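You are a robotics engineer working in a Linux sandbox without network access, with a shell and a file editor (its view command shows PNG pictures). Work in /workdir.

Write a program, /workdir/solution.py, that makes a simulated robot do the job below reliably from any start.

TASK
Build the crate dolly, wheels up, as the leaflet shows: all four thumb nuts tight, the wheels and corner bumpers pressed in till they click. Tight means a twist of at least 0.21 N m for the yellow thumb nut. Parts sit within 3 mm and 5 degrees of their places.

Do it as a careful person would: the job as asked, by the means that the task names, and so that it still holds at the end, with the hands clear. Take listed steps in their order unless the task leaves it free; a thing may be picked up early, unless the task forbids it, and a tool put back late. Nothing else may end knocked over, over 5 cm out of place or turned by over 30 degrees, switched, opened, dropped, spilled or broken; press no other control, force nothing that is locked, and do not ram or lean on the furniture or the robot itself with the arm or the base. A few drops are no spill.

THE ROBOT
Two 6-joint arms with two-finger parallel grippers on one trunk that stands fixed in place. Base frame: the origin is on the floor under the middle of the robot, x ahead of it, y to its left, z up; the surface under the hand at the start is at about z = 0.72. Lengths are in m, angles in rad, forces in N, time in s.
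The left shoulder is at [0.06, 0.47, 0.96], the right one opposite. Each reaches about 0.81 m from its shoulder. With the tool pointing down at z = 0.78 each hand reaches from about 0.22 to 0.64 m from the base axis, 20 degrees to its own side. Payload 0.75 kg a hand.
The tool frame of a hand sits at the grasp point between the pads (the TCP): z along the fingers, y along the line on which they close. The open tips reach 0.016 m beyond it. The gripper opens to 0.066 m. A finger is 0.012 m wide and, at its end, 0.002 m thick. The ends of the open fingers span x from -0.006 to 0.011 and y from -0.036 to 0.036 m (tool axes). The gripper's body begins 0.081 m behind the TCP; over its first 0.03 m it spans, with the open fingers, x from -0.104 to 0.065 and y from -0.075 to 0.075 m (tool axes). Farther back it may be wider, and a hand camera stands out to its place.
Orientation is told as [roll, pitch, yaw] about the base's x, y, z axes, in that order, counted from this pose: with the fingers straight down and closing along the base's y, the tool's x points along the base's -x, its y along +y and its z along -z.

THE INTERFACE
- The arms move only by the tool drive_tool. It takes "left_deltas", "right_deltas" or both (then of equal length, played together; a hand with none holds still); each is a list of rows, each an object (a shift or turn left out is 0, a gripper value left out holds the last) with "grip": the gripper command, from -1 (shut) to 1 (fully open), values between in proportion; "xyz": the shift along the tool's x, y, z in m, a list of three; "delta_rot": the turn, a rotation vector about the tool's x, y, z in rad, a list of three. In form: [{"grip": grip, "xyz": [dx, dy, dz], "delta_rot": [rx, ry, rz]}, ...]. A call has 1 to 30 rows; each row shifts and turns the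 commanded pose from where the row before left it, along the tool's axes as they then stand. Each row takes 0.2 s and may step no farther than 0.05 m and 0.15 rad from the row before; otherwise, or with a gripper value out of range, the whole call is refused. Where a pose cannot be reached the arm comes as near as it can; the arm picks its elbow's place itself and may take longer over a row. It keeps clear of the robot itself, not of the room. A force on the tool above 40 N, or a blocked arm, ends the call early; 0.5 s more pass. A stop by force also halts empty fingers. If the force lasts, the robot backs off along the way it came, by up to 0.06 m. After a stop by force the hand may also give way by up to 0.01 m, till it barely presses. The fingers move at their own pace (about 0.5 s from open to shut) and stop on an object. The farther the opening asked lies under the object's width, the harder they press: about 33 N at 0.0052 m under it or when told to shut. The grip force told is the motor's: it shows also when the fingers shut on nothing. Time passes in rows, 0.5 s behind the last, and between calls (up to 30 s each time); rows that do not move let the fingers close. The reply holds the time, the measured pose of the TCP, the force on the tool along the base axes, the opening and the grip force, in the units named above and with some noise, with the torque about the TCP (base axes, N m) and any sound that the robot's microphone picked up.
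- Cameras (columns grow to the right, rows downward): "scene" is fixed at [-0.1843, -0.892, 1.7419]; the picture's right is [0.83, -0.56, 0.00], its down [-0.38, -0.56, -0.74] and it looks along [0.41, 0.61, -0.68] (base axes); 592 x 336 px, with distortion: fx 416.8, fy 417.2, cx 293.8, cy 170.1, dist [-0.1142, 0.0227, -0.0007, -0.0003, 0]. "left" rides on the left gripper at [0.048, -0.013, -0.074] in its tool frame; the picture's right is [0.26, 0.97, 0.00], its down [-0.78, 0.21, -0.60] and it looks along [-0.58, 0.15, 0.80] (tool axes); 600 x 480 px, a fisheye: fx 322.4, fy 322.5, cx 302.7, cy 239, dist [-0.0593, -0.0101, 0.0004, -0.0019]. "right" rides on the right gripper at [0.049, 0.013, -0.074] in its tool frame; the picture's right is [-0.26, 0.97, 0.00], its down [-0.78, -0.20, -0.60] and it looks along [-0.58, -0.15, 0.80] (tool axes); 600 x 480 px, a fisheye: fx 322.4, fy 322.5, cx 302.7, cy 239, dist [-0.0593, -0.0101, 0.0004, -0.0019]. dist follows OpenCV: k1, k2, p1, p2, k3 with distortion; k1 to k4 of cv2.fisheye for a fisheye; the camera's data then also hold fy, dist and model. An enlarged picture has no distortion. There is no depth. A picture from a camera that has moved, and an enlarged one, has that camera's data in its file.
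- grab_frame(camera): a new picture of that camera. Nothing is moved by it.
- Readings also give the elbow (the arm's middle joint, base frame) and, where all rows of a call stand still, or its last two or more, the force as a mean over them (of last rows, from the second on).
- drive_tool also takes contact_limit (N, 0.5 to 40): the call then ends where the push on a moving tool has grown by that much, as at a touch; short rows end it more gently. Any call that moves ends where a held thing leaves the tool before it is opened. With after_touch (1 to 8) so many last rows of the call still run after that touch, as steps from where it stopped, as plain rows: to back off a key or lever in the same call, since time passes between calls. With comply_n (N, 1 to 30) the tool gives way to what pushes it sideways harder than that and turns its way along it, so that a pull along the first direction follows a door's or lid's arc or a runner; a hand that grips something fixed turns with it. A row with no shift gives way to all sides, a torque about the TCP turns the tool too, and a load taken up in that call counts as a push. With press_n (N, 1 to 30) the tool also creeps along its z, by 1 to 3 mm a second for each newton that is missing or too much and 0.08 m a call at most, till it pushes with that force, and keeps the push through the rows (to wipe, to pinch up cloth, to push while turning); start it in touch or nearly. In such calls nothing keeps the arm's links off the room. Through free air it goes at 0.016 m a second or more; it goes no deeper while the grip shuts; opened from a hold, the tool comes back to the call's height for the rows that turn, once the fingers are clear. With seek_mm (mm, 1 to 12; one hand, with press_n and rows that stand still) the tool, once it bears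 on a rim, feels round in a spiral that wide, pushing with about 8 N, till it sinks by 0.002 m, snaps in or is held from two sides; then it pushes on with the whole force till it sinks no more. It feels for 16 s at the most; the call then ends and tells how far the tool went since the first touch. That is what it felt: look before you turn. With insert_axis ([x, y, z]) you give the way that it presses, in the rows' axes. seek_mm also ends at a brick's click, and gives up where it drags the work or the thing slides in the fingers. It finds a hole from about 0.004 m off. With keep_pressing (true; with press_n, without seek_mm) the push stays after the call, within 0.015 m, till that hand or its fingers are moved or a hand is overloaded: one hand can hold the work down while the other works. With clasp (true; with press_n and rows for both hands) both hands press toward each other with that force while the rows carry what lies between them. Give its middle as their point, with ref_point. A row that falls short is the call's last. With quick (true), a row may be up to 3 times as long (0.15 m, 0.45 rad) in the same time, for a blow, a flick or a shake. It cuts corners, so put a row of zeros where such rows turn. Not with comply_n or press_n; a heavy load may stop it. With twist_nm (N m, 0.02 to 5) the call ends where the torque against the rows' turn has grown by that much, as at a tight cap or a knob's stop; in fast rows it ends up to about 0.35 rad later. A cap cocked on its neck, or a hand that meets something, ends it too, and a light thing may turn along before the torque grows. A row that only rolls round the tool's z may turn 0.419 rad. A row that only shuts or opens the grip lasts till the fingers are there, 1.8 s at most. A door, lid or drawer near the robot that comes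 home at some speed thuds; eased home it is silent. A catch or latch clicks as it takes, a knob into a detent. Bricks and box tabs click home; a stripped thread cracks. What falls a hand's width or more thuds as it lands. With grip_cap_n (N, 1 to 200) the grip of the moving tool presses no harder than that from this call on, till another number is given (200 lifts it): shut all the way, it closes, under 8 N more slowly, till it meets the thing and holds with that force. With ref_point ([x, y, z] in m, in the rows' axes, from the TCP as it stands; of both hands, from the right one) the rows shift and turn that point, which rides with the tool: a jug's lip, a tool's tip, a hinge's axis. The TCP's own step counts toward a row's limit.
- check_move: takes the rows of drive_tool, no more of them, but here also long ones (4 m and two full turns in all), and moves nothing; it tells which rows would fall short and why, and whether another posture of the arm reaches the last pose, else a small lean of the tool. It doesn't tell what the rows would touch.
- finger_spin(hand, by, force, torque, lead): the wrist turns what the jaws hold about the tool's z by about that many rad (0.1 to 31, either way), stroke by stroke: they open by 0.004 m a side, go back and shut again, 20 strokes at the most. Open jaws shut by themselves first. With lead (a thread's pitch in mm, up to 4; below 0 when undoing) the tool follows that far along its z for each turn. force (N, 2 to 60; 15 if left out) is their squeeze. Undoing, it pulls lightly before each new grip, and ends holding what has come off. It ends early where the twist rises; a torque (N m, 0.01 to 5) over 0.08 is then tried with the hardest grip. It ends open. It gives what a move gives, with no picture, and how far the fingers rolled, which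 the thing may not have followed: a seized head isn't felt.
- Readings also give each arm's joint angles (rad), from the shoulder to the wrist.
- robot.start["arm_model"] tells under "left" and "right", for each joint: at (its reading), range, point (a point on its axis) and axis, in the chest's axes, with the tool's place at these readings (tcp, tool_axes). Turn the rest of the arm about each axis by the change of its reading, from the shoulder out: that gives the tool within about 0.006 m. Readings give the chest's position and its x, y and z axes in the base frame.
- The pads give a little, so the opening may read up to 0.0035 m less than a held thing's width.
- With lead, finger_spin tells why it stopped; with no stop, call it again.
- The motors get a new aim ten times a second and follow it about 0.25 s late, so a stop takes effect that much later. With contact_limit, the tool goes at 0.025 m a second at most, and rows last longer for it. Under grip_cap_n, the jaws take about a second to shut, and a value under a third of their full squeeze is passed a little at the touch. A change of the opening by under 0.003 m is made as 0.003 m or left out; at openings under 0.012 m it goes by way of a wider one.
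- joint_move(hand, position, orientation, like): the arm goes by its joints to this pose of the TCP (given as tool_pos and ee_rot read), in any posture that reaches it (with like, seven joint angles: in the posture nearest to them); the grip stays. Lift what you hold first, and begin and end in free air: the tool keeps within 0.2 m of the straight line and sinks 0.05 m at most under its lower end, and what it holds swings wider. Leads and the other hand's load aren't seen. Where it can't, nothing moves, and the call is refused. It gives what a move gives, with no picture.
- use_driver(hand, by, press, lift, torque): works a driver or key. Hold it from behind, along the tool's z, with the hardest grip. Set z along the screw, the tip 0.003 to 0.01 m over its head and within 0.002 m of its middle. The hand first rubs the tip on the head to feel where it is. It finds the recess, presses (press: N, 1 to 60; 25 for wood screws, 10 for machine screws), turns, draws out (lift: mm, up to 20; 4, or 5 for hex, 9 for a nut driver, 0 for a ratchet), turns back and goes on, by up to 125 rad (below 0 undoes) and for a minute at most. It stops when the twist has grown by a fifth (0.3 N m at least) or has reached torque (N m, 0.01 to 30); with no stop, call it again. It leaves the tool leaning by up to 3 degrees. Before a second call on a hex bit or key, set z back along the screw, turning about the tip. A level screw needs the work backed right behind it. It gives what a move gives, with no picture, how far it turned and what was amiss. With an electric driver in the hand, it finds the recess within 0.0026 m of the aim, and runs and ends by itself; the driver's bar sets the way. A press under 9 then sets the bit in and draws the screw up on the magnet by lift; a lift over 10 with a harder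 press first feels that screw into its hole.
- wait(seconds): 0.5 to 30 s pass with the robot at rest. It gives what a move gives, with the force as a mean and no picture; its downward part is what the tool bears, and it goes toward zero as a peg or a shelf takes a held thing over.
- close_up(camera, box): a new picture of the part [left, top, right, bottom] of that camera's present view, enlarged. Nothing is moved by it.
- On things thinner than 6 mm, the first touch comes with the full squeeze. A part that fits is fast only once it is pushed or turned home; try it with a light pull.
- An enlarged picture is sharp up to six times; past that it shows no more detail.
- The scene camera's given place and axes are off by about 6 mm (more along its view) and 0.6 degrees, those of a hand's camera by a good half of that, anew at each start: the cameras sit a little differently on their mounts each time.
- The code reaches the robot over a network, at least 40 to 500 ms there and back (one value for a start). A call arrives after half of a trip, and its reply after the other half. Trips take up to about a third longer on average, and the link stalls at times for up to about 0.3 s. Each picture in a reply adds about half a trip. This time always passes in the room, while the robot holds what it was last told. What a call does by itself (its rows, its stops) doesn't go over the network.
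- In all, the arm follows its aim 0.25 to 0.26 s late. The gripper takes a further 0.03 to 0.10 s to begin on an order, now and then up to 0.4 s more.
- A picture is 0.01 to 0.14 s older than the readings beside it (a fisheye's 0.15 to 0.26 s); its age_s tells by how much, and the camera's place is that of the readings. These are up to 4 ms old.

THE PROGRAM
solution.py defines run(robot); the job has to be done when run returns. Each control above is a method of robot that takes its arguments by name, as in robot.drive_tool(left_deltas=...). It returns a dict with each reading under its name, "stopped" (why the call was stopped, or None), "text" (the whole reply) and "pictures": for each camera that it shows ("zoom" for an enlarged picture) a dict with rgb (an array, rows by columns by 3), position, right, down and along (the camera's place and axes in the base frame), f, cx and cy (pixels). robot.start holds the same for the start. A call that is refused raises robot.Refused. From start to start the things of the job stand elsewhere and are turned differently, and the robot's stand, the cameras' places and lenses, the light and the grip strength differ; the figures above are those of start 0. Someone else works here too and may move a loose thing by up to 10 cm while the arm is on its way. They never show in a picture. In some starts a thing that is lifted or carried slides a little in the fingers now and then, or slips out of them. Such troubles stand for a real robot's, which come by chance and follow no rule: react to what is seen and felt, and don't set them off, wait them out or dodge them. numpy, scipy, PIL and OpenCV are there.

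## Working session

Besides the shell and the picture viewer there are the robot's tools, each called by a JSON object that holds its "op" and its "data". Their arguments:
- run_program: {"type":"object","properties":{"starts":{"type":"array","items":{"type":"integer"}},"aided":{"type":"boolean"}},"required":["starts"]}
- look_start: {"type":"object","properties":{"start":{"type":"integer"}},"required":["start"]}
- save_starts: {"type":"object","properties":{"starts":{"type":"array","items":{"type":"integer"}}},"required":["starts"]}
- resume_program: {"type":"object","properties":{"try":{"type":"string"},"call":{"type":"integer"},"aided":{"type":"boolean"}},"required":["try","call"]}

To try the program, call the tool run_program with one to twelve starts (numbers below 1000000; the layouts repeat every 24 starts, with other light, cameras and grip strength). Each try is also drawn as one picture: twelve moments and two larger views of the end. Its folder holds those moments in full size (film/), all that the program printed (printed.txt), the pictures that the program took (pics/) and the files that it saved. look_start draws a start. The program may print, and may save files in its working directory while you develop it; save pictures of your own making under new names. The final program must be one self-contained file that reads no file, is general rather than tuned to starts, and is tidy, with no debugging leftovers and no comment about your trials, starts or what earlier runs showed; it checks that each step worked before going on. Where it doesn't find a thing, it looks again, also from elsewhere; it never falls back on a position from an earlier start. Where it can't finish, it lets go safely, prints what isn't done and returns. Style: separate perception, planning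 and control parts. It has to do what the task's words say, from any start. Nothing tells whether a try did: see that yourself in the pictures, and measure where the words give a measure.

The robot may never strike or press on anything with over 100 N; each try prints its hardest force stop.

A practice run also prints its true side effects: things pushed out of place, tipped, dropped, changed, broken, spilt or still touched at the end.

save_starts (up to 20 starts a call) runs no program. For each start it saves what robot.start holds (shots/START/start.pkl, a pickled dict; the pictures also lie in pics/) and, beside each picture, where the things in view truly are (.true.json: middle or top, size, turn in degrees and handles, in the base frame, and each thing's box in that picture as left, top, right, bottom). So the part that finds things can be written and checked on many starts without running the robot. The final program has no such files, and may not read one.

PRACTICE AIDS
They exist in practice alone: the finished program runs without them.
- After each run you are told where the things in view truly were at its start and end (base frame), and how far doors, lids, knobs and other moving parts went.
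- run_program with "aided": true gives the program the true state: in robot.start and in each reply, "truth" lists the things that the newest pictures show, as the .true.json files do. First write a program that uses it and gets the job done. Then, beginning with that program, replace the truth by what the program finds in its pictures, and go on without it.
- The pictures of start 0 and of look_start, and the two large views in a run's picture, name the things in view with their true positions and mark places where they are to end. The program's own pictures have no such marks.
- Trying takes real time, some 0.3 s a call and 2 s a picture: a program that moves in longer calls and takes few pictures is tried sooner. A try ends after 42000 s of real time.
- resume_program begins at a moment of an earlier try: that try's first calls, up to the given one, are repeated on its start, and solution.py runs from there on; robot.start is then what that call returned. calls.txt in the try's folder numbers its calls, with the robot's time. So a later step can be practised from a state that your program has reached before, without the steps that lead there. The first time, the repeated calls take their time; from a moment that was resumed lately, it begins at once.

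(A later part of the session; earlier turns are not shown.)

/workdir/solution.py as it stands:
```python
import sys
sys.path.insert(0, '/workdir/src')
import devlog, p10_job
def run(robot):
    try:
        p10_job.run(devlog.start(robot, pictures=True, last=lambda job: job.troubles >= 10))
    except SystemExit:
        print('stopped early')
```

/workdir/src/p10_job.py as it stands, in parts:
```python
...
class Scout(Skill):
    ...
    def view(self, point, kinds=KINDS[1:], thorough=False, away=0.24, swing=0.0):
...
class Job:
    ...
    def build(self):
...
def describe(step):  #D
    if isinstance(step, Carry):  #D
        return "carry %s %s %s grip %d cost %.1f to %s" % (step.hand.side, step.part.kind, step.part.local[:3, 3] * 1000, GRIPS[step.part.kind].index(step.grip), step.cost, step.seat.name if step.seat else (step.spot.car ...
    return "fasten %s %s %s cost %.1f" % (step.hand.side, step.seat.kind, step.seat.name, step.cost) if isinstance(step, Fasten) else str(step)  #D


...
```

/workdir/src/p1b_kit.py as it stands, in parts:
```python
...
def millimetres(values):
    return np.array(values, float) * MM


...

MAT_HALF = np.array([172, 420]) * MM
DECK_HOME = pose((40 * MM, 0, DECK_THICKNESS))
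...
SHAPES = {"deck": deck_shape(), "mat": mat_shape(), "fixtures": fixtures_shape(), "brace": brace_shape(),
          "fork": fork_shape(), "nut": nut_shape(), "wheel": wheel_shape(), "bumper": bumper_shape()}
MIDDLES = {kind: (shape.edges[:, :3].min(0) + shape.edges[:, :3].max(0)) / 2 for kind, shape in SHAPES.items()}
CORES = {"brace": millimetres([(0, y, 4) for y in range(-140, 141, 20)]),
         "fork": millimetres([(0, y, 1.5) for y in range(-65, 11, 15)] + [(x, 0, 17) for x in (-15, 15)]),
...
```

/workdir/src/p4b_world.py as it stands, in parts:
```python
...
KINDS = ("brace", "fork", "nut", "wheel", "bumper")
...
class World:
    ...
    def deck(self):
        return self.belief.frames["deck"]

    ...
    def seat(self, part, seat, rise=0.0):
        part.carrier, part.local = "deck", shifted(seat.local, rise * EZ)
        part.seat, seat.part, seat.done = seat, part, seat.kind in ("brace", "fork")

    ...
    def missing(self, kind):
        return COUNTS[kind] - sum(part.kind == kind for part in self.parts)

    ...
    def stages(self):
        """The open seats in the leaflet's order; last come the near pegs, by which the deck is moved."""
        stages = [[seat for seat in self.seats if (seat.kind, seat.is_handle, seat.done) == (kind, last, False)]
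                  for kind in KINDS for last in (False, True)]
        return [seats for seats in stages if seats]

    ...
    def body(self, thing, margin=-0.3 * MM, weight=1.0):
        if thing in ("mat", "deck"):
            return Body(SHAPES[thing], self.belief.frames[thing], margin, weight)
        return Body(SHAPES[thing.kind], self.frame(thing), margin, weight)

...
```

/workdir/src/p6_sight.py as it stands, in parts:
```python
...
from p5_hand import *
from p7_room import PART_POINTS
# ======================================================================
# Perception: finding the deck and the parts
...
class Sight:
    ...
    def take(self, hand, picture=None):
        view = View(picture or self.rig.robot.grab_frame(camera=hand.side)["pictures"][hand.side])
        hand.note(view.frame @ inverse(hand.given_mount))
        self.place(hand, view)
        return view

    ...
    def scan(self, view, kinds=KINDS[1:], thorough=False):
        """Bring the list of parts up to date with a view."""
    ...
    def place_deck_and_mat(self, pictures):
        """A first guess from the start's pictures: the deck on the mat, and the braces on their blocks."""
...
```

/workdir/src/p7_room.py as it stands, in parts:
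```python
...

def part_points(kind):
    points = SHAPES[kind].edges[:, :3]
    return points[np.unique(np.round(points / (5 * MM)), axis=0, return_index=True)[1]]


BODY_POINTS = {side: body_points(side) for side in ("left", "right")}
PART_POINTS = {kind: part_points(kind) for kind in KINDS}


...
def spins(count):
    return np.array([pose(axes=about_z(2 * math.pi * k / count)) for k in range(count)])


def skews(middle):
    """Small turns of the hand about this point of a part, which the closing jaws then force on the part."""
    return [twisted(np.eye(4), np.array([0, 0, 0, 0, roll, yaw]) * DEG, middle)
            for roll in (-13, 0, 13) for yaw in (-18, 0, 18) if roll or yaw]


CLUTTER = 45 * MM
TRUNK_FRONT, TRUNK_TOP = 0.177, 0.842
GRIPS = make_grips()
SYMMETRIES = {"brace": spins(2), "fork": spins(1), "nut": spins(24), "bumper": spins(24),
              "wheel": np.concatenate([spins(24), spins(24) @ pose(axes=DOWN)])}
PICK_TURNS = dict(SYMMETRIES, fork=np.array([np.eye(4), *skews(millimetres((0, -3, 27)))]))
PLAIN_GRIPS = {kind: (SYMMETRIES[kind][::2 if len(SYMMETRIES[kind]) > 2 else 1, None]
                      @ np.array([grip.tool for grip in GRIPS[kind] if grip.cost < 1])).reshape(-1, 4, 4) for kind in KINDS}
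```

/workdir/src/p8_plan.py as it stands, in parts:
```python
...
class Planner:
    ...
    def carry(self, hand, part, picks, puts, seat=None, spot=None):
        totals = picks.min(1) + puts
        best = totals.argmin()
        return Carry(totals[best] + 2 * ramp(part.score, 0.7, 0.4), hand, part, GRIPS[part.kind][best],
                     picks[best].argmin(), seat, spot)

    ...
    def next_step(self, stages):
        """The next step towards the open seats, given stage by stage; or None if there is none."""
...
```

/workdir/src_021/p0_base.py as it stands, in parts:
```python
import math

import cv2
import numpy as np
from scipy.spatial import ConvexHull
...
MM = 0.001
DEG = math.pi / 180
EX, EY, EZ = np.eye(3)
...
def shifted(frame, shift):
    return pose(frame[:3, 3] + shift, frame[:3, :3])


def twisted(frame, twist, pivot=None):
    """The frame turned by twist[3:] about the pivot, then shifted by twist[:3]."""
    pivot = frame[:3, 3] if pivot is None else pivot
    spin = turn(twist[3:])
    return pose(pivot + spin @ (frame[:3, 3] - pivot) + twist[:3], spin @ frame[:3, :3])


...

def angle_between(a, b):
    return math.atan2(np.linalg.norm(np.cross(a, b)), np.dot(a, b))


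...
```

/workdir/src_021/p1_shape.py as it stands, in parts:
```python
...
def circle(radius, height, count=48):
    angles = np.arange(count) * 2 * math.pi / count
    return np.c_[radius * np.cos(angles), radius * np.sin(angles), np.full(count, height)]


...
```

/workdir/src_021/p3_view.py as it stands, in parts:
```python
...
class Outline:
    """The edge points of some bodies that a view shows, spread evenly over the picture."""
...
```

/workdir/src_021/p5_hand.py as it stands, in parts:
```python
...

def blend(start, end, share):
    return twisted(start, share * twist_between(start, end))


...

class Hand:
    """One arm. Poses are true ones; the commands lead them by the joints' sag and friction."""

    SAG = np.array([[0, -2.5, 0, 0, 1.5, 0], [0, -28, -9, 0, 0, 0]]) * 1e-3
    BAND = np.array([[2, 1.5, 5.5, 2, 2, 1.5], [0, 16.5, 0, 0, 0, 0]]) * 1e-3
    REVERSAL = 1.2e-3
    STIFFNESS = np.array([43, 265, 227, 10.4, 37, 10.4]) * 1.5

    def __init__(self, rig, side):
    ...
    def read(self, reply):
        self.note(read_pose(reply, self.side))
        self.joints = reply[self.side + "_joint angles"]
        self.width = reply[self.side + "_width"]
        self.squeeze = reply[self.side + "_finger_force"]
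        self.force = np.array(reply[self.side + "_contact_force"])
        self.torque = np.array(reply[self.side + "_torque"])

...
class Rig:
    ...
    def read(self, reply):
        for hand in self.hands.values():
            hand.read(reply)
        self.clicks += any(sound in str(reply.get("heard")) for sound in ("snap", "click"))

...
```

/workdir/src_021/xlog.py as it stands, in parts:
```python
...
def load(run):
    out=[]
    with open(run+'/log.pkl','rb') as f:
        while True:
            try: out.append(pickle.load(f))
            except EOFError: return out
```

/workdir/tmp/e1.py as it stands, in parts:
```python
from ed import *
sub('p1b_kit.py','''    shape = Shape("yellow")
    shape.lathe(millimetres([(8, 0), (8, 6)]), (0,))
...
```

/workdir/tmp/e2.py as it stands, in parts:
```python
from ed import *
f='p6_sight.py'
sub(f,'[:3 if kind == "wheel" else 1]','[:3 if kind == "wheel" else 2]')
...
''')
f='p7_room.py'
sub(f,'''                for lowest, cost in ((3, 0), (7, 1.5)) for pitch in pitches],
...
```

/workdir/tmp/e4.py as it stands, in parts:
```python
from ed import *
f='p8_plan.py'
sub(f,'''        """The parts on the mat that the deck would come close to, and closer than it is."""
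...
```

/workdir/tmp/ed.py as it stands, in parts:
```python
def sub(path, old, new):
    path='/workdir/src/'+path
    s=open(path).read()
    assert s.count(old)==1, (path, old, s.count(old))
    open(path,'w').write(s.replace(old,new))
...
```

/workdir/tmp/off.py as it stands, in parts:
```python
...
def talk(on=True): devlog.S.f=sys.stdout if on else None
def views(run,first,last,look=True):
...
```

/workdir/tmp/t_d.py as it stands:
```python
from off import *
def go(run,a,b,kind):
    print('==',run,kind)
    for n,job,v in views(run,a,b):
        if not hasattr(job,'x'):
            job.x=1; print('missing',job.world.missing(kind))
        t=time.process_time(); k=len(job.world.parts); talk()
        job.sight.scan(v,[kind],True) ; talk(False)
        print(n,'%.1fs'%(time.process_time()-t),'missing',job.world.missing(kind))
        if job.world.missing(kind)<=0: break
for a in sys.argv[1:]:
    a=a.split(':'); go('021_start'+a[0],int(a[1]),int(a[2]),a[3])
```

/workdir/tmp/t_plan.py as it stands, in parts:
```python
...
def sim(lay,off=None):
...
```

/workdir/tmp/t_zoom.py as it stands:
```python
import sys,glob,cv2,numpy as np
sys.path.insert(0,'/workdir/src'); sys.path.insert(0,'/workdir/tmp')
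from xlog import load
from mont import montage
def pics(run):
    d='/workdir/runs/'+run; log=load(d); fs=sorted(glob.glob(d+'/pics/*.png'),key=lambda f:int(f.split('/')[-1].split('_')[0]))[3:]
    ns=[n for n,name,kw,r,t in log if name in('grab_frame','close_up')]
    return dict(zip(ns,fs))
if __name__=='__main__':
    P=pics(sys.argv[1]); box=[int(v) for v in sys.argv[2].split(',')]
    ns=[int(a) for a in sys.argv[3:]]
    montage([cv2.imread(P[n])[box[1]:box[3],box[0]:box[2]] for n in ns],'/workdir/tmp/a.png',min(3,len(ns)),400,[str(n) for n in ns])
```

```bash
cd /workdir/tmp; cat >> t_d.py <<'EOF'
EOF
python3 - <<'EOF' 2>&1 | grep -v refit | cut -c1-200
from off import *
def go(run,a,b,kind):
    print('==',run,kind)
    for n,job,v in views(run,a,b):
        t=time.process_time(); talk()
        job.sight.scan(v,[kind],True) ; talk(False)
        print(n,'%.1fs'%(time.process_time()-t),'missing',job.world.missing(kind))
        if job.world.missing(kind)<=0: break
    for k in range(3):
        t=time.process_time(); st=job.planner.next_step(job.world.stages()); print(describe(st),time.process_time()-t)
        if st: break
        job.planner.slack+=MM
    return job
go('021_start57',83,102,'brace'); go('021_start59',132,183,'brace')
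EOF
```

```text
== 021_start57 brace
 ADMIT brace 0.89 [522.4 -24.9 754.6] tilt 29 []
85 1.2s missing 0
Shift(station=(-0.07200000000000001, 0.0), pitch=8) 0.5193682899999996
== 021_start59 brace
 ADMIT brace 0.52 [591.5 -38.8 742.1] tilt 1 []
134 0.7s missing 0
Shift(station=(-0.094, 0.0), pitch=-8) 0.47592331299999957
```

```bash
cd /workdir/tmp; cat > t_e.py <<'EOF'
from off import *
import t_plan
def go(run,a,b,kind):
    for n,job,v in views(run,a,b):
        job.sight.scan(v,[kind],True)
        if job.world.missing(kind)<=0: break
    for h in job.rig.hands.values(): h.load=None
    for s in job.world.seats: s.silent_presses=0
    t_plan.setup=lambda *a:(job.rig,job.world)
    t_plan.sim(0)
go('021_start57',83,102,'brace'); go('021_start59',132,183,'brace'); go('021_start48',672,674,'nut'); go('021_start52',472,480,'nut'); go('021_start54',688,740,'nut')
EOF
python3 t_e.py | sed -e 's/ f[lr][0-9]*//g'| cut -c1-330
```

```text
0 (0, 0) 5s n30 top865 [1, 4, 4, 4, 4] <<-72,0 p8>> STUCK brace['far'][array([40.,  3., 13.])] Lfo:fl0/1 Rfo:fr0/1 Lfo:nl0/1 Rfo:nr1/1 Lnu:fl8/7 Rnu:nr1/1 Lnu:nl12/11 STUCK nut['far right'][array([ -69., -306.,   -1.])] Rwh:fr1/1 Rwh:nr0/1 Lwh:fl45/44!7 Lwh:nl40/49!10 Lbu:fl0/1 Rbu:fr0/1 <<40,0 p8>> Lbu:nl2/0 Rbu:nr12/12
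0 (0, 0) 5s n33 top866 [1, 4, 4, 4, 4] <<-94,0 p-8>> Rbr:f8/8 Rfo:fr1/2 Lfo:fl0/2 Rfo:nr0/2 Lfo:nl1/2 Rnu:fr4/2 Lnu:fl13/10 Rnu:nr8/7 Lnu:nl12/11 Rwh:fr0/2 Lwh:fl0/2 Lwh:@m105,32839/50!13 Lwh:nl0/2 Rwh:@m105,-32850/40!13 Rwh:nr0/2 Lbu:fl0/2 Rbu:fr0/2 <<40,0 p-8>> Rbu:nr1/0 Lbu:nl4/8
0 (0, 0) 3s n20 top863 [0, 0, 1, 4, 4] Lnu:@m-104,33646/47!21 Lnu:fl47/43!7 Rwh:fr0/2 Lwh:fl46/43!8 Lwh:nl36/53!10 Rwh:nr40/48!10 Lbu:fl0/2 Rbu:fr2/2 <<40,0 p8>> Lbu:nl0/0 Rbu:nr6/12
0 (0, 0) 4s n25 top849 [0, 0, 3, 4, 4] Lnu:nl7/0 <<-50,-11 p8>> Rnu:fr1/1 Lnu:@m-116,32445/45!19 Lnu:fl45/44!7 Rwh:fr25/29 Lwh:fl44/44!7 Rwh:nr39/49!10 Lwh:nl40/49!10 Rbu:fr0/1 Lbu:fl1/1 <<40,0 p8>> Lbu:nl8/12 Rbu:nr15/8
0 (0, 0) 3s n20 top865 [0, 0, 1, 4, 4] Rnu:@m-104,-32445/45!21 Rnu:fl47/46!9 Rwh:fr1/3 Lwh:fl15/15 Lwh:nl35/52!9 Rwh:nr55/35!13 Rbu:fr0/3 Lbu:fl1/3 <<40,0 p8>> Lbu:nl8/8 Rbu:nr12/12
```

```bash
cd /workdir/tmp; python3 - <<'EOF'
from ed import *
f='p7_room.py'
sub(f,'''CLUTTER = 45 * MM
''','''def edge_skews():
    """Turns of the hand about the lower edge of a brace that leans on something, to come at it level."""
    return [shifted(twisted(np.eye(4), (0, 0, 0, 0, -side * roll * DEG, 0), millimetres((side * 19.9, 0, 4))), rise * EZ) @ spin
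            for side in (1, -1) for roll in (14, 28) for rise in (1.5 * MM, 4 * MM) for spin in spins(2)]


CLUTTER = 45 * MM
''')
sub(f,'''PICK_TURNS = dict(SYMMETRIES, fork=np.array([np.eye(4), *skews(millimetres((0, -3, 27)))]))
''','''PICK_TURNS = dict(SYMMETRIES, fork=np.array([np.eye(4), *skews(millimetres((0, -3, 27)))]),
                  brace=np.array([*spins(2), *edge_skews()]))
''')
f='p8_plan.py'
sub(f,'''        totals = picks.min(1) + puts
''','''        picks = picks[:, :len(SYMMETRIES["brace"])] if seat and seat.kind == "brace" else picks
        totals = picks.min(1) + puts
''')
EOF
sed -i 's/^go(.021_start57.*/go("021_start57",83,102,"brace")/' t_e.py; python3 t_e.py | sed -e 's/ f[lr][0-9]*//g'| cut -c1-330
```

```text
0 (0, 0) 5s n32 top865 [1, 4, 4, 4, 4] Rbr:@d-12,021/16!15 Rbr:f31/31 Rfo:fr8/8 Lfo:nl0/0 Lfo:fl16/16 Rfo:nr1/0 Rnu:nr1/0 Lnu:nl8/8 <<-72,0 p8>> Rnu:fr1/1 Lnu:fl12/11 Rwh:fr1/1 Rwh:nr0/1 Lwh:fl45/44!7 Lwh:nl40/49!10 Lbu:fl0/1 Rbu:fr0/1 <<40,0 p8>> Lbu:nl2/0 Rbu:nr12/12
```

```bash
cd /workdir/src; cat dev.py; cd ../tmp; python3 - <<'EOF'
from ed import *
f='p5_hand.py'
s=open('/workdir/src/'+f).read()
i=s.index('def blend('); j=s.index('class Hand:')
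moved=s[i:j]
s=s[:i]+s[j:]
open('/workdir/src/'+f,'w').write(s)
sub('p0_base.py','def angle_between(',moved+'def angle_between(')
sub('p7_room.py','''def part_points(kind):
    points = SHAPES[kind].edges[:, :3]
    return points[np.unique(np.round(points / (5 * MM)), axis=0, return_index=True)[1]]


''','')
sub('p7_room.py','''PART_POINTS = {kind: part_points(kind) for kind in KINDS}
''','')
sub('p1b_kit.py','''MAT_HALF = np.array''','''def sparse(points, spacing):
    return points[np.unique(np.round(points / spacing), axis=0, return_index=True)[1]]


MAT_HALF = np.array''')
sub('p1b_kit.py','''CORES = {''','''PART_POINTS = {kind: sparse(shape.edges[:, :3], 5 * MM) for kind, shape in SHAPES.items()}
CORES = {''')
sub('p6_sight.py','from p7_room import PART_POINTS\n','')
EOF
cat > /workdir/build.py <<'EOF'
"""build.py dev|final : put src/p*.py together into solution.py"""
import re,sys
ORDER='p0_base p1_shape p2_kin p1b_kit p3_view p4_belief p4b_world p6_sight p7_room p8_plan p5_hand p9_work p10_job'.split()
dev=sys.argv[1]=='dev'
out=[]
for name in ORDER:
    lines=[]
    for line in open('/workdir/src/%s.py'%name).read().split('\n'):
        if re.match(r'from (p\d\w*|devlog|collections|contextlib) import',line): continue
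        if line.endswith('#D') and not dev: continue
        if line.lstrip().startswith('#R '):
            if dev: continue
            line=line.replace('#R ','')
        lines.append(line)
    out.append('\n'.join(lines).strip('\n'))
text='\n\n\n'.join(out)+'\n'
text=text.replace('import math\n','import math\nfrom collections import Counter, namedtuple\nfrom contextlib import suppress\n',1)
text=re.sub(r'\n{4,}','\n\n\n',text)
if dev:
    text=text.replace('\ndef run(robot):','\ndef run_job(robot):')+open('/workdir/src/devtail.py').read()
open(sys.argv[2] if len(sys.argv)>2 else '/workdir/solution.py','w').write(text)
print(len(text.split('\n')),'lines')
EOF
cat > /workdir/src/devtail.py <<'EOF'


# development logging
import pickle, sys, time, types
np.set_printoptions(precision=1, suppress=True, linewidth=220)
LOG = {}


def note(*a):
    print(LOG["robot"]._n, *['%.2f' % x if isinstance(x, (float, np.floating)) else x for x in a], file=LOG["f"], flush=True)


def show(view, tag, bodies, others=()):
    LOG["k"] = LOG.get("k", 0) + 1
    image = cv2.resize(view.rgb[:, :, ::-1], None, fx=2, fy=2)
    for x, y in Outline(view, bodies, others).pixels:
        cv2.circle(image, (int(2 * x + 1), int(2 * y + 1)), 1, (0, 255, 0), -1)
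    cv2.imwrite('o%04d_%s%d.jpg' % (LOG["robot"]._n, tag, LOG["k"] % 10), image, [cv2.IMWRITE_JPEG_QUALITY, 70])


def checkpoint(job):
    robot, job.rig.robot = job.rig.robot, None
    with open('s%04d.pkl' % robot._n, 'wb') as f:
        pickle.dump(job, f)
    job.rig.robot = robot
    note('CHECKPOINT t=%.0f cpu=%.0f' % (robot._time, time.process_time()))
    if job.troubles >= 12 or time.time() - robot._t > 6300:
        job.troubles = job.MOST_TROUBLES
        raise SystemExit


class Logged:
    def __init__(s, robot):
        s._r, s.start, s.Refused, s._f = robot, robot.start, robot.Refused, open('log.pkl', 'wb')
        s._n, s._time, s._t = 0, 0, time.time()
        s._dump('start', {}, robot.start)

    def _dump(s, name, kw, r):
        r = dict(r)
        r['pictures'] = {c: {a: b for a, b in p.items() if a != 'rgb'} for c, p in r.get('pictures', {}).items()}
        pickle.dump((s._n, name, kw, r, time.time() - s._t), s._f)
        s._f.flush()

    def __getattr__(s, name):
        def call(**kw):
            if time.time() - s._t > 7000:
                raise SystemExit('wall time')
            r = getattr(s._r, name)(**kw)
            s._n, s._time = s._n + 1, r.get('time', s._time)
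            s._dump(name, kw, r)
            return r
        return call


def run(robot):
    module = sys.modules['p10_job'] = types.ModuleType('p10_job')
    for name, thing in list(globals().items()):
        if isinstance(thing, type) and thing.__module__ == Job.__module__ and thing is not Job:
            thing.__module__ = 'p10_job'
            setattr(module, name, thing)
    Job.__module__, module.Job = 'p10_job', Job
    LOG.update(f=open('x.txt', 'w'), robot=Logged(robot))
    try:
        run_job(LOG["robot"])
    except SystemExit:
        print('stopped early')
EOF
cd /workdir; python3 build.py dev; python3 build.py final /tmp/final.py; python3 -c "
import runpy; runpy.run_path('/tmp/final.py'); g=runpy.run_path('/workdir/solution.py')"; cd tmp; python3 t_fake.py 6 19
```

```text
import json,glob,cv2,numpy as np,sys
from p0_base import *
from p1_shape import *
from p3_view import *
def rundir(r): return sorted(glob.glob(f'/workdir/runs/{r}*'))[0]
def picture(r,n,cam='*'):
    f=glob.glob(f'{rundir(r)}/pics/{n:03d}_{cam}.png')[0]
    p=json.load(open(f[:-4]+'.json')); p['rgb']=cv2.imread(f)[:,:,::-1].copy(); return p
def overlay(view,bodies,others=(),scale=1.0,box=None,gamma=0.75,spacing=3):
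    im=(255*(view.rgb[:,:,::-1]/255.)**gamma).astype(np.uint8)
    x0,y0=(box[0],box[1]) if box else (0,0)
    if box: im=im[box[1]:box[3],box[0]:box[2]]
    im=cv2.resize(im,None,fx=scale,fy=scale,interpolation=cv2.INTER_CUBIC)
    if bodies:
        o=Outline(view,bodies,others,spacing=spacing)
        if len(o):
            off,st=o.edges_found(3); w=(st/(1+(off/1.05)**2)**2).max(1)
            for p,ww in zip(o.pixels,w):
                q=((p-(x0,y0)+0.5)*scale-0.5)*16
                cv2.circle(im,(int(q[0]),int(q[1])),12,(0,255,0) if ww>0.3 else (0,0,255),-1,cv2.LINE_AA,4)
    return im
sys.path.insert(0,'/workdir/tmp')
from mont import montage
2976 lines
2870 lines
The dolly is built.
6 calls 968 time 1615 troubles 0
The dolly is built.
19 calls 1024 time 1738 troubles 0
```

```bash
mkdir -p /tmp/w && cd /tmp/w && python3 - <<'EOF'
import runpy,pickle,sys
g=runpy.run_path('/workdir/solution.py')
class R:
    start=pickle.load(open('/workdir/shots/3/start.pkl','rb'))
    class Refused(Exception): pass
    def joint_move(s,**k): raise SystemExit
    def drive_tool(s,**k): raise SystemExit
G=g['run'].__globals__
old=G['Job'].begin
def begin(job):
    job.sight.place_deck_and_mat(job.rig.robot.start['pictures']); G['checkpoint'](job)
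    v=job.sight.take(job.rig.hands['left'],job.rig.robot.start['pictures']['left']); G['show'](v,'x',[job.world.body('deck')])
    raise SystemExit
G['Job'].begin=begin
g['run'](R())
EOF
ls; cat x.txt; cd /workdir/tmp; python3 -c "
from off import *
j=pickle.load(open('/tmp/w/s0000.pkl','rb')); print(j.world.deck[:3,3], type(j))"; cd /workdir; cp -r src src_022
```

```text
stopped early
log.pkl
o0000_x1.jpg
s0000.pkl
x.txt
0 CHECKPOINT t=0 cpu=1
[0.5 0.  0.7] <class 'p10_job.Job'>
```

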